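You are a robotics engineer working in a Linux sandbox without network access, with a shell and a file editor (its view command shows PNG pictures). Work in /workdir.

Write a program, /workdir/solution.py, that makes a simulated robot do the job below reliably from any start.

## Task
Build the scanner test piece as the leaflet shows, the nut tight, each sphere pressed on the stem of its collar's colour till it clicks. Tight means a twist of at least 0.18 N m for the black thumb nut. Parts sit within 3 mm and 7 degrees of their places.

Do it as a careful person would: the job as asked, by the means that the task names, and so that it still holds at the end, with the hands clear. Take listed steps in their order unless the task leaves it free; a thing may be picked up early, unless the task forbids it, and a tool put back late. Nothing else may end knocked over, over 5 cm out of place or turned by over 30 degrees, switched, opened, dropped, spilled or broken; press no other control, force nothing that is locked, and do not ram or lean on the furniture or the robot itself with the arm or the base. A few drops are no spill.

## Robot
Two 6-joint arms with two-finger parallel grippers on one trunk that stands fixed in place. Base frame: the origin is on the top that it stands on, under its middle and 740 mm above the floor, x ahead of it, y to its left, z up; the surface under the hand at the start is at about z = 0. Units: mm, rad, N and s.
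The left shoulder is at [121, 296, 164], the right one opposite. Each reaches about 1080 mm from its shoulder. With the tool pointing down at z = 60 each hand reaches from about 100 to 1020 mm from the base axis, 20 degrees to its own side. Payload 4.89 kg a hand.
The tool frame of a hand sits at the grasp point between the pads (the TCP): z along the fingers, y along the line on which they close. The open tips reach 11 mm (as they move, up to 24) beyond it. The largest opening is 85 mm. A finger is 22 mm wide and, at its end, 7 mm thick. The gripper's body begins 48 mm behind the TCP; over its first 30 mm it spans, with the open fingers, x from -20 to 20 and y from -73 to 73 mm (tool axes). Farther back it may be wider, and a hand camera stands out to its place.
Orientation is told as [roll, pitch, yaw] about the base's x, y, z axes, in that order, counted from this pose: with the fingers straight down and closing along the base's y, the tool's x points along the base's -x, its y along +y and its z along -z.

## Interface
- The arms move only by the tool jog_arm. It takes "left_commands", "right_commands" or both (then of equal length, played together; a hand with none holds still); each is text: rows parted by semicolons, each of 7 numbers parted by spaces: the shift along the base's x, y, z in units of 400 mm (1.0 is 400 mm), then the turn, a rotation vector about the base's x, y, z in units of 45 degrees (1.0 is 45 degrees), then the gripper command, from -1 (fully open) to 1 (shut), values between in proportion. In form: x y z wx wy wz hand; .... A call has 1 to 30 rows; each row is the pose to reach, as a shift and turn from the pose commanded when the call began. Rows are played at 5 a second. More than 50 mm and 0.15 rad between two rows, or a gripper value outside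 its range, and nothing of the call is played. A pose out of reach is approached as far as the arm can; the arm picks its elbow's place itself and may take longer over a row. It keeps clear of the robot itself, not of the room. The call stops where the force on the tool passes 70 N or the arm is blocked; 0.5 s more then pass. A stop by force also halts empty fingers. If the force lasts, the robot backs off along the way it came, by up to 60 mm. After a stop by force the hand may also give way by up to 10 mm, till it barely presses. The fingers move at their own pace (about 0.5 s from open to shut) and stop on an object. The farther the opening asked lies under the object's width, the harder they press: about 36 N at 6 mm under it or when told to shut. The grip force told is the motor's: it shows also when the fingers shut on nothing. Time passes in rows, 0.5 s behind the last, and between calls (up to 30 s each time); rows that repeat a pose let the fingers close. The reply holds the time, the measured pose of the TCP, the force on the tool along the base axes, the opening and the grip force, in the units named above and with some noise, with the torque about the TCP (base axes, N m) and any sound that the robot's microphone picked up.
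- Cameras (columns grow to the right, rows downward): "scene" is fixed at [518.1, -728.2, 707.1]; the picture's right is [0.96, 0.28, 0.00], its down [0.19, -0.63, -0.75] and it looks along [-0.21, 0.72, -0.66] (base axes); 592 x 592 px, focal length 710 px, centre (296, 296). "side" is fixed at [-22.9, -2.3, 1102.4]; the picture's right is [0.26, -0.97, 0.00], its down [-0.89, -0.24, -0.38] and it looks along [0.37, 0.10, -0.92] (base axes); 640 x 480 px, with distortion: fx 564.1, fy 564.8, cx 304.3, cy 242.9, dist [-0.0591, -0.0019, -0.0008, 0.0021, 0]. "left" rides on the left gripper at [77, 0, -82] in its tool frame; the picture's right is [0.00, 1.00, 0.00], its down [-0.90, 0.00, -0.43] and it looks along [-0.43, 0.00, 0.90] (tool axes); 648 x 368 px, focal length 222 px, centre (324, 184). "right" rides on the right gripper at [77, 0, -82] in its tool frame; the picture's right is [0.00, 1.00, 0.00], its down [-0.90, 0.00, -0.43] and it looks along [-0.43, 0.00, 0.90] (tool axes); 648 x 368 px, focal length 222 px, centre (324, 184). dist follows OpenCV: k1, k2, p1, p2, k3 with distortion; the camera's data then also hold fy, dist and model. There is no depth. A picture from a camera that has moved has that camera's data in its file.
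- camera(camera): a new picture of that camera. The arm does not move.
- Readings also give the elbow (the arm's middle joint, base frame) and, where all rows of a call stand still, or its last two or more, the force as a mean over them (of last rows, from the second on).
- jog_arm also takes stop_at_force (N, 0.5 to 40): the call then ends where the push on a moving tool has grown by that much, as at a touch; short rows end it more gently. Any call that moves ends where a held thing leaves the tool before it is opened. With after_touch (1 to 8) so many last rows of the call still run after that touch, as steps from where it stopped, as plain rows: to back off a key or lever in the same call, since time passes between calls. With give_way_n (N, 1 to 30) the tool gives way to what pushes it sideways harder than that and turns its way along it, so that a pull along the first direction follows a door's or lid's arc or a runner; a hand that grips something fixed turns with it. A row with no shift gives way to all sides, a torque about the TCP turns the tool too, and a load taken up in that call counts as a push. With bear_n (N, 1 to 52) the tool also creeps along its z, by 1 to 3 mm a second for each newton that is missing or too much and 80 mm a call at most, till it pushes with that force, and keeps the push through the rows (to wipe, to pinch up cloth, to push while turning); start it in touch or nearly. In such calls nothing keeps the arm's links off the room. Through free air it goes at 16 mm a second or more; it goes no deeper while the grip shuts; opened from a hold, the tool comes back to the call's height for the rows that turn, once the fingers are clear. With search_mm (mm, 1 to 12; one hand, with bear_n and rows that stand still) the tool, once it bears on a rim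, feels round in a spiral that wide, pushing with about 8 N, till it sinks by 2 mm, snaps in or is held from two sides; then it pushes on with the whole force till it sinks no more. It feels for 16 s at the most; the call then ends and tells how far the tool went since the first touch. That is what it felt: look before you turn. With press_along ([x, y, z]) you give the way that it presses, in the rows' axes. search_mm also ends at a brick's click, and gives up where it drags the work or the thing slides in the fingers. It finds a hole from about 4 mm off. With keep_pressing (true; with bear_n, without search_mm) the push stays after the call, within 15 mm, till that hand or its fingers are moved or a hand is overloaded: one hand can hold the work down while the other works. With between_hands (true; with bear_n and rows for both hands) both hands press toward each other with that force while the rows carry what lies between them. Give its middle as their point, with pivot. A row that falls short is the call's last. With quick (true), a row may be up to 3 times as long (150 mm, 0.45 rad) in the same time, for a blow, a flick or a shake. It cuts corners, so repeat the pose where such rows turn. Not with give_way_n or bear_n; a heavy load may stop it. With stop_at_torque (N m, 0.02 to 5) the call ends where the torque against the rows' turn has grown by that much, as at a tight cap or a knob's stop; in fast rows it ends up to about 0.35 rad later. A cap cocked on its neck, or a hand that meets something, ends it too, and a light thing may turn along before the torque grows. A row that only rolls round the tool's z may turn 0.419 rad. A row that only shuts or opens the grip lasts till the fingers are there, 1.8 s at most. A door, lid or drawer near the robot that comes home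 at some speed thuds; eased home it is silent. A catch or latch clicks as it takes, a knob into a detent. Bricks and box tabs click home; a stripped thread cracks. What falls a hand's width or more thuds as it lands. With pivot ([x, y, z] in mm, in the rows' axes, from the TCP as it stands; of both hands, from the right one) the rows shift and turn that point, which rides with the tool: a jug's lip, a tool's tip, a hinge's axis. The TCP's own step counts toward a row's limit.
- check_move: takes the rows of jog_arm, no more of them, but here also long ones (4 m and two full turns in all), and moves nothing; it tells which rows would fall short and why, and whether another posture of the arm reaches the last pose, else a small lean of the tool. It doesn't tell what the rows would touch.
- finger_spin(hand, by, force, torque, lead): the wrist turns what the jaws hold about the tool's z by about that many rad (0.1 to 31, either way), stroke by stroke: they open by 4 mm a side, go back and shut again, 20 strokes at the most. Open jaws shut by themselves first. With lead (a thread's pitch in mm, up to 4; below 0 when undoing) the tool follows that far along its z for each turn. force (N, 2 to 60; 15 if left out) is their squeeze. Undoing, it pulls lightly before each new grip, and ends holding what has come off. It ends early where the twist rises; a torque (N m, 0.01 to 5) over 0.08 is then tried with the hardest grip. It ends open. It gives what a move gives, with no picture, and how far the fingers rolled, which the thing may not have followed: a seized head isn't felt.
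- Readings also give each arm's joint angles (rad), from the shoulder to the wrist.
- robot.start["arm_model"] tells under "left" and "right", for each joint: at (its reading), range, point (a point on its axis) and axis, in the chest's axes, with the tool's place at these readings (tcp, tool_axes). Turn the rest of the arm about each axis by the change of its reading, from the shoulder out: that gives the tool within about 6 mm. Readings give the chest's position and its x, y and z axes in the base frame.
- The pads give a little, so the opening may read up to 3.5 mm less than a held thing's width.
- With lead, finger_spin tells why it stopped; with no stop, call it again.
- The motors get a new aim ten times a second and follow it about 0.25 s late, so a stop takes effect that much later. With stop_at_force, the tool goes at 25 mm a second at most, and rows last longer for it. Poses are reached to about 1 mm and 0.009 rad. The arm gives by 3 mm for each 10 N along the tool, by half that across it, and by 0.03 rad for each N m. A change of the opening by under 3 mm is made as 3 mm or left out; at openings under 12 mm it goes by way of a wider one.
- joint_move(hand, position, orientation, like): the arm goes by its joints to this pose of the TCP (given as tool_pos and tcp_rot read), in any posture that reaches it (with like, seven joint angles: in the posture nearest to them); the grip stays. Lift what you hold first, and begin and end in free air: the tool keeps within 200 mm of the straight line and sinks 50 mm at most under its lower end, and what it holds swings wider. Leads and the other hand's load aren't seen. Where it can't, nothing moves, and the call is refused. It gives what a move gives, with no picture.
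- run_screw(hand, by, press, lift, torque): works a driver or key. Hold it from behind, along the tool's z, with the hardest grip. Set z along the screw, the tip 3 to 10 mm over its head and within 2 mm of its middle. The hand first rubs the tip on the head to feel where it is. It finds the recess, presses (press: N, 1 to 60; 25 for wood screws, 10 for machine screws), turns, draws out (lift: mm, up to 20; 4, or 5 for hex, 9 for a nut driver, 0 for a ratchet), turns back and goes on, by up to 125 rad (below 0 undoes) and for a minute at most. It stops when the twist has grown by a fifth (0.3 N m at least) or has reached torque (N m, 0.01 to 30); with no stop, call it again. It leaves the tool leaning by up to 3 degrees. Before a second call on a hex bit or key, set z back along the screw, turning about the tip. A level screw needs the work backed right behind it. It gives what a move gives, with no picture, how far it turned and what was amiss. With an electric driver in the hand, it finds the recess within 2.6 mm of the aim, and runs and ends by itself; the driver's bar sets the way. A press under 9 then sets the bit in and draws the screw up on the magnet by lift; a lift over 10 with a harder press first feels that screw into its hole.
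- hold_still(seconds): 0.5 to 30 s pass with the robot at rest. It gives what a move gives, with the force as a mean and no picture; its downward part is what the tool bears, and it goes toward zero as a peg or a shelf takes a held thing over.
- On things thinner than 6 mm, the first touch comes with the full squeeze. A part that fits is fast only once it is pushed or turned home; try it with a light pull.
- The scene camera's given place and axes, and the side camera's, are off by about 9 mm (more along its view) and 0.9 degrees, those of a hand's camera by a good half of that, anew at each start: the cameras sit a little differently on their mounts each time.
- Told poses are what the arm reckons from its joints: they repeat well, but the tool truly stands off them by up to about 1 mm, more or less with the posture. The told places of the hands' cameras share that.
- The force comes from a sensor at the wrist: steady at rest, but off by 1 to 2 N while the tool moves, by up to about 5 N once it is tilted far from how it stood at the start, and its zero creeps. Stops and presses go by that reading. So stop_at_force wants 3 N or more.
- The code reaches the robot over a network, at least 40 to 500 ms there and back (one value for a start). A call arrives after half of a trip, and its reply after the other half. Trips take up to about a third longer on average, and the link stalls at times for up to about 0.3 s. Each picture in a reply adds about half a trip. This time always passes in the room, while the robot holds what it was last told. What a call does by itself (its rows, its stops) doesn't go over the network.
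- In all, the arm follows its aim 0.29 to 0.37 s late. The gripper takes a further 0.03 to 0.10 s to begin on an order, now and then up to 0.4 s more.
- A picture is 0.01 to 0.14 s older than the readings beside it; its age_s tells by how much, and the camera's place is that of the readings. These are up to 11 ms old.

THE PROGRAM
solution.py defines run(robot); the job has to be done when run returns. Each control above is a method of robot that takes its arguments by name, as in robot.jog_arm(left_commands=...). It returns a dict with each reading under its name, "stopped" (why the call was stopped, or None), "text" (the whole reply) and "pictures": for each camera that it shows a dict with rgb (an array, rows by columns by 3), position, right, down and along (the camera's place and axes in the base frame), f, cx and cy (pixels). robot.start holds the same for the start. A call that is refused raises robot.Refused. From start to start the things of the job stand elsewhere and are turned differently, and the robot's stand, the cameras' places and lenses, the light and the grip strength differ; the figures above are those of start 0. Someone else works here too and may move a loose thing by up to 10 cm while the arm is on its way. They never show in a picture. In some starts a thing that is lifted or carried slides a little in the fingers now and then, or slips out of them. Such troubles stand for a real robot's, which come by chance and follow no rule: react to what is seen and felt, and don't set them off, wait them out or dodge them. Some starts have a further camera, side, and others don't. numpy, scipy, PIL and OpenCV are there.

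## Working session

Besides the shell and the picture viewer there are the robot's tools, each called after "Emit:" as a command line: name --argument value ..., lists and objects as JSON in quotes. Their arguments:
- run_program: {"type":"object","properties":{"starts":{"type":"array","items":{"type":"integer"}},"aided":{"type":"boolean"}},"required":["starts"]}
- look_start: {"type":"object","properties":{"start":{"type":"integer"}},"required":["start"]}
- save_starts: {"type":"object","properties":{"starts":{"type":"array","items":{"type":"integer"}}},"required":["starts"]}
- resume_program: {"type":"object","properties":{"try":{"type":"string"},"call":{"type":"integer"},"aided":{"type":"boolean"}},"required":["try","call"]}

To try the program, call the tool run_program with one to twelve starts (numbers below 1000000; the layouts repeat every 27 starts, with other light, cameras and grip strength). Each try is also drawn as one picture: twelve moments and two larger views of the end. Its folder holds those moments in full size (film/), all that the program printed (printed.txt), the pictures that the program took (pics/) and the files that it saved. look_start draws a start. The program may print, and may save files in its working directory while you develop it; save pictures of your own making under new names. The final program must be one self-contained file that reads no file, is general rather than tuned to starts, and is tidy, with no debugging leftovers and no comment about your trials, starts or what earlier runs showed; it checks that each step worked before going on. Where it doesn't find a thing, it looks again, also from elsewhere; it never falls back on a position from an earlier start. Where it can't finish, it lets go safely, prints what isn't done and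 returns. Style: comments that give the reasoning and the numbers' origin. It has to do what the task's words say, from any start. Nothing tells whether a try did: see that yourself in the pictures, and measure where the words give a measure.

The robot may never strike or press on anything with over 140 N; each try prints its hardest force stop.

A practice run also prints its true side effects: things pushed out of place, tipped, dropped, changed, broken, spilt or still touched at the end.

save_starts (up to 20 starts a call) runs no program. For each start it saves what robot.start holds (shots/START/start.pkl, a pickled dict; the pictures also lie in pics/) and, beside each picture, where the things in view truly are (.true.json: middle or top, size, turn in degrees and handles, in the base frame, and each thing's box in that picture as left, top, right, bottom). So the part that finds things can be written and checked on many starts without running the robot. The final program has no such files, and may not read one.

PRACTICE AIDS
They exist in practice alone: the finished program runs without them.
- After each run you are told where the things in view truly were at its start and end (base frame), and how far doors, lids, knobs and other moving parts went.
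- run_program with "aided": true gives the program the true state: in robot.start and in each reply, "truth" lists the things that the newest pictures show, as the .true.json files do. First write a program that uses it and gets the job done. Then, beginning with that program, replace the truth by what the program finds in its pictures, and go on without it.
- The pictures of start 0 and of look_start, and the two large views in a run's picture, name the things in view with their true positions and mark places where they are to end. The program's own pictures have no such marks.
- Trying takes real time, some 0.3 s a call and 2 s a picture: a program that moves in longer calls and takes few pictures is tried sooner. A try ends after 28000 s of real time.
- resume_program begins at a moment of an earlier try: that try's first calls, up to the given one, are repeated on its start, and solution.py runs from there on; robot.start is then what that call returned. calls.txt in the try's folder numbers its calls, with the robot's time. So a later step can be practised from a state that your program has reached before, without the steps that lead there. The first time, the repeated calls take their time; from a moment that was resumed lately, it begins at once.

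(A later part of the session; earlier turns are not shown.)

Emit:
run_program --starts '[159,160,161,162,163,164,165,166,167,168,169,170]'

```text
start 159: the program ran to its end; ended at 825 s after 323 calls; force stops 0; side effects: none; picture: runs/040_start159/film.png
truly, at the start (base frame, mm): test piece base middle [305.0, -98.0, 35.0], turned 24.0 degrees; red stem middle [344.0, 207.0, 35.0], turned -48.0 degrees; yellow stem middle [435.0, 276.0, 44.0], turned -91.0 degrees; green stem middle [433.0, 114.0, 53.0], turned -91.0 degrees; blue stem middle [434.0, 222.0, 62.0], turned -91.0 degrees; large step plate middle [324.0, -376.0, 13.0], turned -27.0 degrees; medium step plate middle [235.0, -329.0, 13.0], turned -178.0 degrees; small step plate middle [441.0, -490.0, 12.0], turned -15.0 degrees; gauge cone middle [217.0, -416.0, 27.0], turned -62.0 degrees; red collar sphere middle [367.0, 122.0, 20.0], turned 57.0 degrees; yellow collar sphere middle [499.0, -21.0, 14.0], turned -5.0 degrees; green collar sphere middle [260.0, 109.0, 24.0], turned -10.0 degrees; blue collar sphere middle [251.0, 437.0, 18.0], turned -145.0 degrees; black thumb nut middle [437.0, -320.0, 17.0], turned 150.0 degrees; test piece leaflet middle [616.0, -29.0, 133.0], turned -89.0 degrees; sphere parts board middle [349.0, 195.0, 12.0], turned -91.0 degrees
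truly, at the end (base frame, mm): test piece base middle [304.0, -99.0, 35.0], turned 24.0 degrees; red stem middle [422.0, -105.0, 50.0], turned -84.0 degrees; yellow stem middle [231.0, -192.0, 59.0], turned -81.0 degrees; green stem middle [377.0, -5.0, 68.0], turned -111.0 degrees; blue stem middle [186.0, -92.0, 77.0], turned -141.0 degrees; large step plate middle [272.0, -113.0, 28.0], turned 24.0 degrees; medium step plate middle [273.0, -113.0, 38.0], turned -66.0 degrees; small step plate middle [272.0, -113.0, 48.0], turned 25.0 degrees; gauge cone middle [348.0, -79.0, 45.0], turned -126.0 degrees; red collar sphere middle [422.0, -105.0, 86.0], turned 61.0 degrees; yellow collar sphere middle [231.0, -192.0, 107.0], turned -16.0 degrees; blue collar sphere middle [186.0, -92.0, 148.0], turned -177.0 degrees; black thumb nut middle [272.0, -113.0, 61.0], turned 163.0 degrees; gauge parts board middle [361.0, -373.0, 4.0], turned -89.0 degrees; sphere parts board middle [349.0, 195.0, 12.0], turned -91.0 degrees
The test piece is built.

start 160: the program ran to its end; ended at 744 s after 310 calls; force stops 0; side effects: none; picture: runs/040_start160/film.png
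truly, at the start (base frame, mm): test piece base middle [382.0, -44.0, 35.0], turned 97.0 degrees; red stem middle [346.0, 230.0, 35.0], turned 34.0 degrees; yellow stem middle [455.0, 312.0, 44.0], turned -93.0 degrees; green stem middle [446.0, 150.0, 53.0], turned -93.0 degrees; blue stem middle [452.0, 258.0, 62.0], turned -93.0 degrees; large step plate middle [392.0, -298.0, 13.0], turned 7.0 degrees; medium step plate middle [302.0, -239.0, 13.0], turned 8.0 degrees; small step plate middle [483.0, -236.0, 13.0], turned -60.0 degrees; gauge cone middle [480.0, -441.0, 30.0], turned -147.0 degrees; red collar sphere middle [411.0, 158.0, 20.0], turned -8.0 degrees; yellow collar sphere middle [276.0, 328.0, 22.0], turned -135.0 degrees; green collar sphere middle [399.0, 221.0, 24.0], turned -31.0 degrees; blue collar sphere middle [344.0, 158.0, 32.0], turned -65.0 degrees; black thumb nut middle [226.0, -252.0, 12.0], turned 97.0 degrees; test piece leaflet middle [626.0, -11.0, 133.0], turned -89.0 degrees; sphere parts board middle [366.0, 236.0, 12.0], turned -93.0 degrees
truly, at the end (base frame, mm): test piece base middle [381.0, -45.0, 35.0], turned 96.0 degrees; red stem middle [425.0, 66.0, 50.0], turned 10.0 degrees; yellow stem middle [448.0, -143.0, 59.0], turned -147.0 degrees; green stem middle [315.0, 54.0, 68.0], turned -117.0 degrees; blue stem middle [338.0, -155.0, 77.0], turned -146.0 degrees; large step plate middle [385.0, -79.0, 28.0], turned 6.0 degrees; medium step plate middle [385.0, -80.0, 38.0], turned 7.0 degrees; small step plate middle [385.0, -80.0, 48.0], turned 7.0 degrees; gauge cone middle [376.0, 3.0, 45.0], turned -95.0 degrees; red collar sphere middle [425.0, 66.0, 86.0], turned 129.0 degrees; yellow collar sphere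 middle [448.0, -143.0, 107.0], turned 79.0 degrees; green collar sphere middle [315.0, 54.0, 127.0], turned 124.0 degrees; blue collar sphere middle [338.0, -155.0, 148.0], turned -58.0 degrees; black thumb nut middle [385.0, -80.0, 61.0], turned -33.0 degrees; gauge parts board middle [363.0, -328.0, 4.0], turned -90.0 degrees; sphere parts board middle [366.0, 236.0, 12.0], turned -93.0 degrees
The test piece is built.

start 161: the program ran to its end; ended at 926 s after 345 calls; force stops 0; side effects: none; picture: runs/040_start161/film.png
truly, at the start (base frame, mm): test piece base middle [337.0, -5.0, 35.0], turned 3.0 degrees; red stem middle [196.0, 346.0, 8.0], turned 81.0 degrees; yellow stem middle [452.0, 369.0, 44.0], turned -94.0 degrees; green stem middle [442.0, 207.0, 53.0], turned -94.0 degrees; blue stem middle [449.0, 315.0, 62.0], turned -94.0 degrees; large step plate middle [234.0, -263.0, 13.0], turned -172.0 degrees; medium step plate middle [432.0, -245.0, 13.0], turned 2.0 degrees; small step plate middle [343.0, -191.0, 13.0], turned 2.0 degrees; gauge cone middle [426.0, -359.0, 30.0], turned -84.0 degrees; red collar sphere middle [458.0, 99.0, 12.0], turned -85.0 degrees; yellow collar sphere middle [300.0, 293.0, 22.0], turned 32.0 degrees; green collar sphere middle [485.0, 269.0, 24.0], turned -93.0 degrees; blue collar sphere middle [314.0, 207.0, 32.0], turned 179.0 degrees; black thumb nut middle [373.0, -341.0, 17.0], turned -82.0 degrees; test piece leaflet middle [619.0, -12.0, 133.0], turned -92.0 degrees; gauge parts board middle [359.0, -276.0, 4.0], turned -86.0 degrees
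truly, at the end (base frame, mm): test piece base middle [275.0, -59.0, 35.0], turned 2.0 degrees; red stem middle [382.0, -110.0, 50.0], turned -39.0 degrees; yellow stem middle [172.0, -118.0, 59.0], turned -166.0 degrees; green stem middle [378.0, 0.0, 68.0], turned -121.0 degrees; blue stem middle [168.0, -9.0, 77.0], turned -151.0 degrees; large step plate middle [240.0, -61.0, 28.0], turned -88.0 degrees; medium step plate middle [240.0, -60.0, 38.0], turned 2.0 degrees; small step plate middle [240.0, -60.0, 48.0], turned 2.0 degrees; gauge cone middle [323.0, -58.0, 45.0], turned -38.0 degrees; red collar sphere middle [382.0, -110.0, 86.0], turned 146.0 degrees; yellow collar sphere middle [172.0, -118.0, 107.0], turned 55.0 degrees; green collar sphere middle [378.0, 0.0, 127.0], turned 75.0 degrees; blue collar sphere middle [168.0, -9.0, 148.0], turned -164.0 degrees; black thumb nut middle [240.0, -61.0, 61.0], turned -47.0 degrees; sphere parts board middle [362.0, 293.0, 12.0], turned -94.0 degrees; gauge parts board middle [359.0, -276.0, 4.0], turned -86.0 degrees
Once more: the red stem cannot be set in as it is held.
The test piece is built.

start 162: the program ran to its end; ended at 762 s after 334 calls; force stops 0; side effects: none; picture: runs/040_start162/film.png
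truly, at the start (base frame, mm): test piece base middle [286.0, 19.0, 35.0], turned 10.0 degrees; red stem middle [267.0, 398.0, 35.0], turned 37.0 degrees; yellow stem middle [449.0, 377.0, 44.0], turned -91.0 degrees; green stem middle [447.0, 215.0, 53.0], turned -91.0 degrees; blue stem middle [448.0, 323.0, 62.0], turned -91.0 degrees; large step plate middle [240.0, -266.0, 13.0], turned -6.0 degrees; medium step plate middle [438.0, -141.0, 13.0], turned 161.0 degrees; small step plate middle [268.0, -359.0, 11.0], turned -35.0 degrees; gauge cone middle [216.0, -196.0, 27.0], turned -38.0 degrees; red collar sphere middle [397.0, 288.0, 20.0], turned -129.0 degrees; yellow collar sphere middle [319.0, 316.0, 22.0], turned 143.0 degrees; green collar sphere middle [293.0, 190.0, 24.0], turned -57.0 degrees; blue collar sphere middle [358.0, 216.0, 32.0], turned -160.0 degrees; black thumb nut middle [398.0, -252.0, 17.0], turned 106.0 degrees; test piece leaflet middle [623.0, -72.0, 133.0], turned -94.0 degrees; gauge parts board middle [356.0, -243.0, 4.0], turned -94.0 degrees
truly, at the end (base frame, mm): test piece base middle [286.0, 19.0, 35.0], turned 10.0 degrees; red stem middle [399.0, -17.0, 50.0], turned 34.0 degrees; yellow stem middle [192.0, -55.0, 59.0], turned -170.0 degrees; green stem middle [379.0, 92.0, 68.0], turned -110.0 degrees; blue stem middle [173.0, 54.0, 77.0], turned -140.0 degrees; large step plate middle [251.0, 13.0, 28.0], turned 11.0 degrees; medium step plate middle [252.0, 12.0, 38.0], turned -169.0 degrees; small step plate middle [251.0, 12.0, 48.0], turned -79.0 degrees; gauge cone middle [333.0, 27.0, 45.0], turned -88.0 degrees; red collar sphere middle [399.0, -17.0, 86.0], turned 67.0 degrees; yellow collar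 sphere middle [192.0, -55.0, 107.0], turned 40.0 degrees; green collar sphere middle [379.0, 92.0, 127.0], turned 122.0 degrees; blue collar sphere middle [173.0, 54.0, 148.0], turned -165.0 degrees; black thumb nut middle [251.0, 12.0, 61.0], turned 129.0 degrees; sphere parts board middle [363.0, 297.0, 12.0], turned -91.0 degrees; gauge parts board middle [356.0, -243.0, 4.0], turned -94.0 degrees
Once more: the right arm was held up: stopped in row 5 (right hand): the held thing left the tool; the commanded pose is now the measured one.
The large step plate slipped out of the fingers.
The test piece is built.

start 163: the program ran to its end; ended at 747 s after 318 calls; force stops 0; side effects: none; picture: runs/040_start163/film.png
truly, at the start (base frame, mm): test piece base middle [325.0, 69.0, 35.0], turned -91.0 degrees; red stem middle [217.0, 445.0, 35.0], turned -166.0 degrees; yellow stem middle [399.0, 421.0, 44.0], turned -90.0 degrees; green stem middle [399.0, 259.0, 53.0], turned -90.0 degrees; blue stem middle [399.0, 367.0, 62.0], turned -90.0 degrees; large step plate middle [337.0, -288.0, 13.0], turned -174.0 degrees; medium step plate middle [234.0, -115.0, 13.0], turned 159.0 degrees; small step plate middle [450.0, -239.0, 11.0], turned 143.0 degrees; gauge cone middle [170.0, -277.0, 27.0], turned -87.0 degrees; red collar sphere middle [208.0, 285.0, 20.0], turned 128.0 degrees; yellow collar sphere middle [392.0, 537.0, 14.0], turned 136.0 degrees; green collar sphere middle [429.0, 325.0, 25.0], turned 179.0 degrees; blue collar sphere middle [265.0, 318.0, 32.0], turned 25.0 degrees; black thumb nut middle [433.0, -133.0, 17.0], turned -125.0 degrees; test piece leaflet middle [578.0, 47.0, 133.0], turned -91.0 degrees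; gauge parts board middle [314.0, -220.0, 4.0], turned -90.0 degrees
truly, at the end (base frame, mm): test piece base middle [324.0, 69.0, 35.0], turned -91.0 degrees; red stem middle [269.0, -36.0, 50.0], turned 134.0 degrees; yellow stem middle [271.0, 174.0, 59.0], turned -135.0 degrees; green stem middle [378.0, -37.0, 68.0], turned -121.0 degrees; blue stem middle [381.0, 173.0, 77.0], turned -121.0 degrees; large step plate middle [325.0, 104.0, 28.0], turned -90.0 degrees; medium step plate middle [325.0, 104.0, 38.0], turned 179.0 degrees; small step plate middle [325.0, 104.0, 48.0], turned 179.0 degrees; gauge cone middle [324.0, 21.0, 45.0], turned 0.0 degrees; red collar sphere middle [269.0, -36.0, 86.0], turned 27.0 degrees; yellow collar sphere middle [271.0, 174.0, 107.0], turned -79.0 degrees; green collar sphere middle [378.0, -37.0, 127.0], turned 53.0 degrees; blue collar sphere middle [381.0, 173.0, 148.0], turned 55.0 degrees; black thumb nut middle [325.0, 104.0, 61.0], turned -117.0 degrees; sphere parts board middle [314.0, 340.0, 12.0], turned -90.0 degrees; gauge parts board middle [314.0, -220.0, 4.0], turned -90.0 degrees
The test piece is built.

start 164: the program ran to its end; ended at 3317 s after 694 calls; force stops 0; side effects: tp nut on the floor; picture: runs/040_start164/film.png
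truly, at the start (base frame, mm): test piece base middle [292.0, 9.0, 35.0], turned -144.0 degrees; red stem middle [478.0, 415.0, 27.0], turned -104.0 degrees; yellow stem middle [449.0, 371.0, 44.0], turned -90.0 degrees; green stem middle [449.0, 209.0, 53.0], turned -90.0 degrees; blue stem middle [449.0, 317.0, 62.0], turned -90.0 degrees; large step plate middle [444.0, -229.0, 13.0], turned 48.0 degrees; medium step plate middle [453.0, -380.0, 13.0], turned 129.0 degrees; small step plate middle [360.0, -364.0, 13.0], turned 129.0 degrees; gauge cone middle [273.0, -282.0, 30.0], turned 37.0 degrees; red collar sphere middle [486.0, 265.0, 20.0], turned -138.0 degrees; yellow collar sphere middle [350.0, 180.0, 22.0], turned -174.0 degrees; green collar sphere middle [303.0, 422.0, 16.0], turned 84.0 degrees; blue collar sphere middle [303.0, 284.0, 32.0], turned 27.0 degrees; black thumb nut middle [227.0, -197.0, 12.0], turned 157.0 degrees; test piece leaflet middle [607.0, 3.0, 133.0], turned -90.0 degrees; sphere parts board middle [364.0, 290.0, 12.0], turned -90.0 degrees
truly, at the end (base frame, mm): test piece base middle [292.0, 9.0, 35.0], turned -144.0 degrees; red stem middle [478.0, 415.0, 27.0], turned -104.0 degrees; yellow stem middle [449.0, 371.0, 44.0], turned -90.0 degrees; green stem middle [449.0, 209.0, 53.0], turned -90.0 degrees; blue stem middle [449.0, 317.0, 62.0], turned -90.0 degrees; large step plate middle [320.0, 30.0, 28.0], turned 127.0 degrees; medium step plate middle [320.0, 30.0, 38.0], turned -144.0 degrees; small step plate middle [320.0, 30.0, 48.0], turned -144.0 degrees; gauge cone middle [273.0, -282.0, 30.0], turned 37.0 degrees; red collar sphere middle [486.0, 265.0, 20.0], turned -138.0 degrees; yellow collar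 sphere middle [350.0, 180.0, 22.0], turned -174.0 degrees; green collar sphere middle [303.0, 422.0, 16.0], turned 84.0 degrees; blue collar sphere middle [303.0, 284.0, 32.0], turned 27.0 degrees; black thumb nut middle [-364.0, -1085.0, -726.0], turned -145.0 degrees; sphere parts board middle [364.0, 290.0, 12.0], turned -90.0 degrees; gauge parts board middle [364.0, -270.0, 4.0], turned -90.0 degrees
Once more: the thumb nut cannot be set in as it is held.
The thumb nut slipped out of the fingers.
Once more: the thumb nut is no longer where it was.
Once more: the thumb nut is no longer where it was.
Once more: the thumb nut is no longer where it was.
Once more: the fingers missed the thumb nut.
Once more: the thumb nut is no longer where it was.
Once more: the thumb nut is no longer where it was.
Once more: the fingers missed the thumb nut.
Once more: the thumb nut was not found.
Once more: the thumb nut is no longer where it was.
Once more: the thumb nut is no longer where it was.
Stopped: the thumb nut could not be fitted. Not done: thumb nut, cone, red stem, yellow stem, green stem, blue stem, red sphere, yellow sphere, green sphere, blue sphere.

start 165: the program ran to its end; ended at 905 s after 365 calls; force stops 0; side effects: none; picture: runs/040_start165/film.png
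truly, at the start (base frame, mm): test piece base middle [252.0, 30.0, 35.0], turned -25.0 degrees; red stem middle [227.0, 207.0, 35.0], turned -51.0 degrees; yellow stem middle [349.0, 371.0, 44.0], turned -90.0 degrees; green stem middle [349.0, 209.0, 53.0], turned -90.0 degrees; blue stem middle [349.0, 317.0, 62.0], turned -90.0 degrees; large step plate middle [255.0, -343.0, 13.0], turned -10.0 degrees; medium step plate middle [263.0, -232.0, 13.0], turned -112.0 degrees; small step plate middle [364.0, -360.0, 11.0], turned 60.0 degrees; gauge cone middle [181.0, -338.0, 30.0], turned 168.0 degrees; red collar sphere middle [147.0, 225.0, 20.0], turned 85.0 degrees; yellow collar sphere middle [517.0, 334.0, 14.0], turned -35.0 degrees; green collar sphere middle [280.0, 385.0, 24.0], turned -98.0 degrees; blue collar sphere middle [191.0, 536.0, 18.0], turned -4.0 degrees; black thumb nut middle [184.0, -150.0, 17.0], turned -134.0 degrees; test piece leaflet middle [526.0, -2.0, 133.0], turned -91.0 degrees; sphere parts board middle [264.0, 290.0, 12.0], turned -90.0 degrees
truly, at the end (base frame, mm): test piece base middle [251.0, 29.0, 35.0], turned -25.0 degrees; red stem middle [324.0, -64.0, 50.0], turned -76.0 degrees; yellow stem middle [133.0, 23.0, 59.0], turned -175.0 degrees; green stem middle [370.0, 36.0, 68.0], turned -115.0 degrees; blue stem middle [179.0, 123.0, 77.0], turned -145.0 degrees; large step plate middle [219.0, 44.0, 28.0], turned 65.0 degrees; medium step plate middle [220.0, 44.0, 38.0], turned -114.0 degrees; small step plate middle [220.0, 44.0, 48.0], turned 156.0 degrees; gauge cone middle [295.0, 10.0, 45.0], turned -141.0 degrees; red collar sphere middle [324.0, -64.0, 86.0], turned 48.0 degrees; yellow collar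 sphere middle [133.0, 23.0, 107.0], turned -1.0 degrees; green collar sphere middle [370.0, 36.0, 127.0], turned 48.0 degrees; blue collar sphere middle [179.0, 123.0, 148.0], turned -49.0 degrees; black thumb nut middle [219.0, 44.0, 61.0], turned -142.0 degrees; sphere parts board middle [264.0, 290.0, 12.0], turned -90.0 degrees; gauge parts board middle [235.0, -246.0, 4.0], turned -87.0 degrees
Once more: the left arm was held up: stopped in row 9 (left hand): the held thing left the tool; the commanded pose is now the measured one.
The yellow sphere slipped out of the fingers.
Once more: the left arm was held up: stopped in row 15 (left hand): the held thing left the tool; the commanded pose is now the measured one.
The green sphere slipped out of the fingers.
The test piece is built.

start 166: the program ran to its end; ended at 844 s after 316 calls; force stops 0; side effects: none; picture: runs/040_start166/film.png
truly, at the start (base frame, mm): test piece base middle [310.0, 94.0, 35.0], turned -28.0 degrees; red stem middle [290.0, 434.0, 35.0], turned 121.0 degrees; yellow stem middle [430.0, 488.0, 44.0], turned -86.0 degrees; green stem middle [440.0, 326.0, 53.0], turned -86.0 degrees; blue stem middle [433.0, 434.0, 62.0], turned -86.0 degrees; large step plate middle [293.0, -265.0, 13.0], turned -154.0 degrees; medium step plate middle [369.0, -274.0, 13.0], turned 15.0 degrees; small step plate middle [497.0, -218.0, 10.0], turned 160.0 degrees; gauge cone middle [353.0, -186.0, 30.0], turned -7.0 degrees; red collar sphere middle [418.0, 217.0, 12.0], turned -155.0 degrees; yellow collar sphere middle [474.0, 430.0, 22.0], turned -99.0 degrees; green collar sphere middle [401.0, 304.0, 24.0], turned 84.0 degrees; blue collar sphere middle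 [349.0, 474.0, 32.0], turned 100.0 degrees; black thumb nut middle [454.0, -293.0, 17.0], turned -78.0 degrees; test piece leaflet middle [615.0, 146.0, 133.0], turned -90.0 degrees; gauge parts board middle [355.0, -208.0, 4.0], turned -84.0 degrees
truly, at the end (base frame, mm): test piece base middle [309.0, 93.0, 35.0], turned -28.0 degrees; red stem middle [376.0, -5.0, 50.0], turned 48.0 degrees; yellow stem middle [191.0, 94.0, 59.0], turned -159.0 degrees; green stem middle [428.0, 93.0, 68.0], turned -114.0 degrees; blue stem middle [242.0, 191.0, 77.0], turned -129.0 degrees; large step plate middle [278.0, 109.0, 28.0], turned -118.0 degrees; medium step plate middle [279.0, 110.0, 38.0], turned 62.0 degrees; small step plate middle [278.0, 110.0, 48.0], turned -118.0 degrees; gauge cone middle [351.0, 71.0, 45.0], turned 25.0 degrees; red collar sphere middle [376.0, -5.0, 86.0], turned -167.0 degrees; yellow collar sphere middle [191.0, 94.0, 107.0], turned 27.0 degrees; green collar sphere middle [428.0, 93.0, 127.0], turned 91.0 degrees; blue collar sphere middle [242.0, 191.0, 148.0], turned 87.0 degrees; black thumb nut middle [278.0, 110.0, 61.0], turned -42.0 degrees; sphere parts board middle [350.0, 402.0, 12.0], turned -86.0 degrees; gauge parts board middle [355.0, -208.0, 4.0], turned -84.0 degrees
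The test piece is built.

start 167: the program ran to its end; ended at 931 s after 401 calls; force stops 0; side effects: none; picture: runs/040_start167/film.png
truly, at the start (base frame, mm): test piece base middle [279.0, 6.0, 35.0], turned -8.0 degrees; red stem middle [220.0, 419.0, 7.0], turned 21.0 degrees; yellow stem middle [437.0, 364.0, 44.0], turned -87.0 degrees; green stem middle [444.0, 202.0, 53.0], turned -87.0 degrees; blue stem middle [440.0, 310.0, 62.0], turned -87.0 degrees; large step plate middle [504.0, -272.0, 10.0], turned -142.0 degrees; medium step plate middle [246.0, -397.0, 9.0], turned 100.0 degrees; small step plate middle [338.0, -141.0, 11.0], turned -76.0 degrees; gauge cone middle [294.0, -236.0, 30.0], turned 25.0 degrees; red collar sphere middle [408.0, 205.0, 20.0], turned 105.0 degrees; yellow collar sphere middle [339.0, 212.0, 22.0], turned -44.0 degrees; green collar sphere middle [245.0, 157.0, 23.0], turned -71.0 degrees; blue collar sphere middle [389.0, 319.0, 32.0], turned 18.0 degrees; black thumb nut middle [485.0, -365.0, 13.0], turned 151.0 degrees; test piece leaflet middle [608.0, 99.0, 133.0], turned -91.0 degrees; gauge parts board middle [355.0, -263.0, 4.0], turned -94.0 degrees
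truly, at the end (base frame, mm): test piece base middle [278.0, 5.0, 35.0], turned -8.0 degrees; red stem middle [375.0, -63.0, 50.0], turned 7.0 degrees; yellow stem middle [167.0, -35.0, 59.0], turned -136.0 degrees; green stem middle [390.0, 46.0, 68.0], turned -110.0 degrees; blue stem middle [182.0, 75.0, 77.0], turned -140.0 degrees; large step plate middle [244.0, 10.0, 28.0], turned -98.0 degrees; medium step plate middle [244.0, 10.0, 38.0], turned 172.0 degrees; small step plate middle [244.0, 11.0, 48.0], turned -98.0 degrees; gauge cone middle [326.0, -1.0, 45.0], turned 65.0 degrees; red collar sphere middle [375.0, -63.0, 86.0], turned -151.0 degrees; yellow collar sphere middle [167.0, -35.0, 107.0], turned 70.0 degrees; green collar sphere middle [390.0, 46.0, 127.0], turned 166.0 degrees; blue collar sphere middle [182.0, 75.0, 148.0], turned 145.0 degrees; black thumb nut middle [244.0, 10.0, 61.0], turned -81.0 degrees; sphere parts board middle [356.0, 279.0, 12.0], turned -87.0 degrees; gauge parts board middle [355.0, -263.0, 4.0], turned -94.0 degrees
Once more: the red stem cannot be set in as it is held.
Once more: the left arm was held up: stopped in row 6 (left hand): the held thing left the tool; the commanded pose is now the measured one.
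The red stem slipped out of the fingers.
Once more: the red stem cannot be set in as it is held.
Once more: the blue sphere did not go on.
The test piece is built.

start 168: the program ran to its end; ended at 746 s after 331 calls; force stops 0; side effects: none; picture: runs/040_start168/film.png
truly, at the start (base frame, mm): test piece base middle [335.0, 109.0, 35.0], turned -112.0 degrees; red stem middle [434.0, 389.0, 35.0], turned -51.0 degrees; yellow stem middle [453.0, 474.0, 44.0], turned -94.0 degrees; green stem middle [441.0, 312.0, 53.0], turned -94.0 degrees; blue stem middle [449.0, 420.0, 62.0], turned -94.0 degrees; large step plate middle [466.0, -287.0, 12.0], turned -16.0 degrees; medium step plate middle [259.0, -161.0, 13.0], turned 82.0 degrees; small step plate middle [399.0, -102.0, 13.0], turned 115.0 degrees; gauge cone middle [349.0, -212.0, 30.0], turned 38.0 degrees; red collar sphere middle [329.0, 500.0, 20.0], turned -56.0 degrees; yellow collar sphere middle [276.0, 487.0, 22.0], turned 143.0 degrees; green collar sphere middle [400.0, 370.0, 24.0], turned -29.0 degrees; blue collar sphere middle [285.0, 338.0, 32.0], turned -109.0 degrees; black thumb nut middle [331.0, -121.0, 17.0], turned -138.0 degrees; sphere parts board middle [362.0, 399.0, 12.0], turned -94.0 degrees; test piece leaflet middle [628.0, 76.0, 133.0], turned -88.0 degrees
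truly, at the end (base frame, mm): test piece base middle [335.0, 109.0, 35.0], turned -112.0 degrees; red stem middle [244.0, 33.0, 50.0], turned -102.0 degrees; yellow stem middle [324.0, 227.0, 59.0], turned -132.0 degrees; green stem middle [346.0, -9.0, 68.0], turned -146.0 degrees; blue stem middle [426.0, 185.0, 77.0], turned -131.0 degrees; large step plate middle [348.0, 142.0, 28.0], turned 67.0 degrees; medium step plate middle [348.0, 141.0, 38.0], turned 157.0 degrees; small step plate middle [348.0, 141.0, 48.0], turned 158.0 degrees; gauge cone middle [317.0, 65.0, 45.0], turned 76.0 degrees; red collar sphere middle [244.0, 33.0, 86.0], turned -155.0 degrees; yellow collar sphere middle [324.0, 227.0, 107.0], turned 73.0 degrees; green collar sphere middle [346.0, -9.0, 127.0], turned 179.0 degrees; blue collar sphere middle [426.0, 185.0, 148.0], turned -161.0 degrees; black thumb nut middle [348.0, 141.0, 61.0], turned -143.0 degrees; sphere parts board middle [362.0, 399.0, 12.0], turned -94.0 degrees; gauge parts board middle [364.0, -170.0, 4.0], turned -90.0 degrees
Once more: the medium step plate is no longer where it was.
The test piece is built.

start 169: the program ran to its end; ended at 864 s after 334 calls; force stops 0; side effects: none; picture: runs/040_start169/film.png
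truly, at the start (base frame, mm): test piece base middle [344.0, 64.0, 35.0], turned -178.0 degrees; red stem middle [467.0, 211.0, 27.0], turned 1.0 degrees; yellow stem middle [449.0, 421.0, 44.0], turned -90.0 degrees; green stem middle [449.0, 259.0, 53.0], turned -90.0 degrees; blue stem middle [449.0, 367.0, 62.0], turned -90.0 degrees; large step plate middle [480.0, -300.0, 13.0], turned -114.0 degrees; medium step plate middle [342.0, -256.0, 13.0], turned 85.0 degrees; small step plate middle [331.0, -163.0, 13.0], turned -119.0 degrees; gauge cone middle [345.0, -322.0, 30.0], turned 85.0 degrees; red collar sphere middle [234.0, 212.0, 14.0], turned -106.0 degrees; yellow collar sphere middle [242.0, 477.0, 14.0], turned 40.0 degrees; green collar sphere middle [411.0, 246.0, 24.0], turned 17.0 degrees; blue collar sphere middle [324.0, 314.0, 32.0], turned -110.0 degrees; black thumb nut middle [277.0, -335.0, 13.0], turned -14.0 degrees; test piece leaflet middle [613.0, 12.0, 133.0], turned -89.0 degrees; sphere parts board middle [364.0, 340.0, 12.0], turned -90.0 degrees
truly, at the end (base frame, mm): test piece base middle [344.0, 64.0, 35.0], turned -179.0 degrees; red stem middle [238.0, 116.0, 50.0], turned -28.0 degrees; yellow stem middle [448.0, 121.0, 59.0], turned -134.0 degrees; green stem middle [240.0, 6.0, 68.0], turned -134.0 degrees; blue stem middle [450.0, 11.0, 77.0], turned -134.0 degrees; large step plate middle [379.0, 65.0, 28.0], turned -89.0 degrees; medium step plate middle [379.0, 65.0, 38.0], turned 91.0 degrees; small step plate middle [379.0, 65.0, 48.0], turned -89.0 degrees; gauge cone middle [296.0, 63.0, 45.0], turned 146.0 degrees; red collar sphere middle [238.0, 116.0, 86.0], turned 23.0 degrees; yellow collar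 sphere middle [448.0, 121.0, 107.0], turned 85.0 degrees; green collar sphere middle [240.0, 6.0, 127.0], turned 89.0 degrees; blue collar sphere middle [450.0, 11.0, 148.0], turned 162.0 degrees; black thumb nut middle [379.0, 64.0, 61.0], turned 144.0 degrees; sphere parts board middle [364.0, 340.0, 12.0], turned -90.0 degrees; gauge parts board middle [364.0, -209.0, 4.0], turned -87.0 degrees
Once more: the thumb nut is no longer where it was.
The test piece is built.

start 170: the program ran to its end; ended at 1001 s after 395 calls; force stops 0; side effects: none; picture: runs/040_start170/film.png
truly, at the start (base frame, mm): test piece base middle [221.0, 65.0, 35.0], turned -106.0 degrees; red stem middle [191.0, 252.0, 35.0], turned 78.0 degrees; yellow stem middle [399.0, 421.0, 44.0], turned -90.0 degrees; green stem middle [399.0, 259.0, 53.0], turned -90.0 degrees; blue stem middle [399.0, 367.0, 62.0], turned -90.0 degrees; large step plate middle [452.0, -325.0, 11.0], turned 179.0 degrees; medium step plate middle [218.0, -147.0, 13.0], turned 0.0 degrees; small step plate middle [416.0, -265.0, 13.0], turned -76.0 degrees; gauge cone middle [172.0, -249.0, 27.0], turned 34.0 degrees; red collar sphere middle [283.0, 335.0, 20.0], turned 90.0 degrees; yellow collar sphere middle [263.0, 279.0, 22.0], turned -42.0 degrees; green collar sphere middle [520.0, 449.0, 16.0], turned -147.0 degrees; blue collar sphere middle [218.0, 443.0, 32.0], turned 145.0 degrees; black thumb nut middle [179.0, -332.0, 13.0], turned -8.0 degrees; test piece leaflet middle [563.0, -36.0, 133.0], turned -90.0 degrees; gauge parts board middle [318.0, -228.0, 4.0], turned -92.0 degrees
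truly, at the end (base frame, mm): test piece base middle [220.0, 64.0, 35.0], turned -106.0 degrees; red stem middle [138.0, -21.0, 50.0], turned 2.0 degrees; yellow stem middle [196.0, 180.0, 59.0], turned -151.0 degrees; green stem middle [244.0, -52.0, 68.0], turned -136.0 degrees; blue stem middle [302.0, 150.0, 77.0], turned -136.0 degrees; large step plate middle [230.0, 98.0, 28.0], turned -106.0 degrees; medium step plate middle [230.0, 98.0, 38.0], turned -16.0 degrees; small step plate middle [230.0, 98.0, 48.0], turned -16.0 degrees; gauge cone middle [207.0, 18.0, 45.0], turned 8.0 degrees; red collar sphere middle [138.0, -21.0, 86.0], turned 43.0 degrees; yellow collar sphere middle [196.0, 180.0, 107.0], turned -119.0 degrees; green collar sphere middle [244.0, -52.0, 127.0], turned 155.0 degrees; blue collar sphere middle [302.0, 150.0, 148.0], turned -21.0 degrees; black thumb nut middle [230.0, 98.0, 61.0], turned -47.0 degrees; sphere parts board middle [314.0, 340.0, 12.0], turned -90.0 degrees; gauge parts board middle [318.0, -228.0, 4.0], turned -92.0 degrees
Once more: the right arm was held up: stopped in row 4 (right hand): the held thing left the tool; the commanded pose is now the measured one.
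The medium step plate slipped out of the fingers.
Once more: the right arm was held up: stopped in row 4 (right hand): the held thing left the tool; the commanded pose is now the measured one.
The thumb nut slipped out of the fingers.
Once more: the thumb nut cannot be set in as it is held.
Once more: the fingers missed the cone.
Once more: the green stem is no longer where it was.
The test piece is built.
```

```bash
cd /workdir; awk '$1>=100 && $1<=215' runs/040_start164/trace.txt | cut -c1-190 | head -70; tail -12 runs/040_start159/trace.txt | cut -c1-150
```

```text
103 230s set small step plate 1 0.6 [0.05 0.17 0.65] 1.68
107 237s way up 0.8
107 237s inspect thumb nut 0.46 [ 227.  -197.7   12.1] tilt 41.0 [ 0.39 -0.42  0.81]
107 237s hold thumb nut right True 4.01 pitch -30 across 0.0 depth 8.0 open 42 lean 15
109 242s pregrasp thumb nut 0.38 [0.05 0.1  0.15] 0.54
111 246s shows thumb nut 0.42 [-0.2   0.23 -0.28]
112 248s shut 27.6 [ 0.3   0.34 -0.25] [0.  0.1 0.7]
113 251s STOPPED stopped in row 8 (right hand): the held thing left the tool; the commanded pose is now the measured one
113 251s TROUBLE the thumb nut cannot be set in as it is held
114 253s heard: thud
117 258s recognise thumb nut [0.08 0.16 0.12 0.12 0.12 0.12 0.12 0.12] False
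119 264s recognise thumb nut [0.08 0.16 0.23 0.32 0.12 0.2  0.03 0.08] [290.1 -18.5  38. ] tilt 67.7
123 276s way up 1.04
123 276s inspect thumb nut 0.19 [289.3 -11.   38.5] tilt 138.7 [-0.83  7.48  0.45]
123 276s recognise thumb nut [0.26 0.19 0.19 0.13 0.03 0.1  0.15 0.11] [303.3  58.5  38.9] tilt 98.4
128 296s way up 0.98
128 296s inspect thumb nut 0.26 [299.3  59.8  34.7] tilt 98.1 [-4.01  1.22 -4.16]
128 296s recognise thumb nut [0.15 0.   0.08 0.02 0.23 0.15 0.14 0.14] [301.6  60.8  36.4] tilt 88.1
132 313s way up 0.66
132 313s inspect thumb nut 0.26 [303.9  61.3  39.4] tilt 90.2 [2.22 0.53 3.01]
132 313s recognise thumb nut [0.13 0.   0.   0.14 0.15 0.13 0.13] False
135 333s recognise thumb nut [0.32 0.   0.14 0.   0.17 0.16 0.  ] [348.5  45.4  36.5] tilt 75.4
140 355s way up 0.8
140 355s inspect thumb nut 0.37 [351.7  41.9  36.7] tilt 83.2 [ 3.21 -3.48  0.27]
140 355s recognise thumb nut [0.31 0.   0.   0.13 0.15 0.14 0.   0.14] [351.1  42.5  36.3] tilt 83.3
144 374s way up 0.92
144 374s inspect thumb nut 0.34 [351.7  42.   36.7] tilt 83.6 [ 0.63 -0.58  0.42]
144 374s recognise thumb nut [0.09 0.03 0.13 0.15 0.14 0.13 0.11] False
147 394s recognise thumb nut [0.03 0.   0.   0.13 0.15 0.14 0.13] False
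149 411s recognise thumb nut [0.03 0.08 0.   0.18 0.12 0.09 0.09] False
151 427s recognise thumb nut [0.06 0.08 0.1  0.12 0.05 0.06 0.06] False
153 444s recognise thumb nut [0.13 0.04 0.09 0.11 0.09 0.   0.08] False
155 460s recognise thumb nut [0.18 0.08 0.22 0.09 0.09 0.06 0.  ] False
157 479s recognise thumb nut [0.18 0.08 0.09 0.24 0.09 0.06 0.28] [249.8 -30.2  31.3] tilt 174.1
161 496s way up 1.1
161 496s inspect thumb nut 0.18 [255.4 -27.7  38.7] tilt 137.6 [5.61 2.46 7.4 ]
161 496s recognise thumb nut [0.14 0.21 0.07 0.09 0.02 0.  ] False
163 514s recognise thumb nut [0.14 0.21 0.07 0.09 0.02 0.  ] False
166 532s recognise thumb nut [0.17 0.22 0.08 0.14 0.1  0.13 0.08] False
168 545s recognise thumb nut [0.26 0.19 0.   0.19 0.   0.09 0.09 0.08] [343.   75.9  36.2] tilt 36.7
172 559s way up 0.96
172 559s inspect thumb nut 0.3 [341.1  66.   38.1] tilt 83.6 [-1.85 -9.9   1.91]
172 559s recognise thumb nut [0.22 0.22 0.19 0.11 0.   0.12 0.28] [264.4 -83.7  31.9] tilt 18.5
177 583s way up 1.14
177 583s inspect thumb nut 0.21 [240.5 -96.4  34.4] tilt 169.6 [-23.87 -12.72   2.44]
177 583s recognise thumb nut [0.21 0.22 0.1  0.01 0.28 0.2 ] [385.7  12.7  36.4] tilt 43.8
182 612s way up 0.66
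182 612s inspect thumb nut 0.23 [390.3  23.9  34.3] tilt 91.3 [ 4.67 11.18 -2.17]
182 612s recognise thumb nut [0.   0.   0.13 0.23 0.14 0.15 0.13] [260.1 -82.3  34.3] tilt 23.0
187 639s way up 1.19
187 639s inspect thumb nut 0.24 [239.5 -96.8  34.7] tilt 168.1 [-20.57 -14.52   0.42]
188 645s hold thumb nut left True 5.73 pitch 30 across -3.0 depth 6.5 open 42 lean 53
190 649s pregrasp thumb nut 0.2 [-1.01  1.07  0.13] 0.42
190 649s TROUBLE the thumb nut is no longer where it was
194 655s way up 0.9
194 655s inspect thumb nut 0.28 [339.4  58.8  39.3] tilt 82.3 [-12.33  16.88   2.56]
194 655s recognise thumb nut [0.26 0.18 0.21 0.15 0.1  0.11 0.13 0.19] [342.2  55.1  38.9] tilt 82.2
198 670s way up 0.91
198 670s inspect thumb nut 0.29 [342.4  54.4  40. ] tilt 83.9 [ 0.22 -0.68  1.06]
198 670s recognise thumb nut [0.   0.18 0.15 0.13 0.18 0.21 0.12] False
200 685s recognise thumb nut [0.29 0.13 0.12 0.1  0.17 0.3  0.06] [422.6  45.   37.9] tilt 85.6
204 700s way up 0.37
204 700s inspect thumb nut 0.19 [424.2  46.   40.5] tilt 85.5 [1.61 0.96 2.68]
204 700s recognise thumb nut [0.01 0.2  0.09 0.25 0.16 0.09 0.11] [429.6  36.4  37.5] tilt 87.0
208 717s way up 1.11
208 717s inspect thumb nut 0.18 [426.6  31.8  36.7] tilt 92.6 [-2.99 -4.62 -0.77]
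208 717s recognise thumb nut [0.05 0.13 0.09 0.07 0.09 0.11] False
210 734s recognise thumb nut [0.16 0.1  0.11 0.18 0.1  0.09 0.08] False
212 752s recognise thumb nut [0.04 0.14 0.17 0.08 0.1  0.11 0.2 ] False
214 768s recognise thumb nut [0.14 0.17 0.12 0.21 0.11 0.11 0.09] False
320 817s base_in [0 1 2 3 4 5 6 7 8] [0.07 0.2  0.15] [-0.02  0.02  0.02] 0.22
322 820s base_in [0 1 2 3 4 5 6 7 8] [ 0.45  0.29 -0.22] [-0.    0.03 -0.11] 0.14
322 820s set thumb nut 3 0.45 [-0.05 -0.06 -0.42] 2.64
322 820s set cone 3 0.76 [-0.5  -0.21  0.09] 0.5
322 820s set red stem 3 0.65 [-0.27 -0.29 -0.01] 0.95
322 820s set yellow stem 3 0.67 [-0.43 -0.52  0.21] 2.71
322 820s set green stem 3 0.66 [-0.45 -0.16  0.11] 0.07
322 820s set blue stem 3 0.73 [-0.35 -0.55 -0.25] 0.47
322 820s set red sphere 3 0.5 [-0.42 -0.01  0.36] 1.76
322 820s set yellow sphere 3 0.51 [-0.32  0.    0.23] 1.9
322 820s set green sphere 3 0.46 [-0.21  0.14 -0.04] 1.07
322 820s set blue sphere 3 0.45 [ 0.11  0.2  -0.01] 1.91
```

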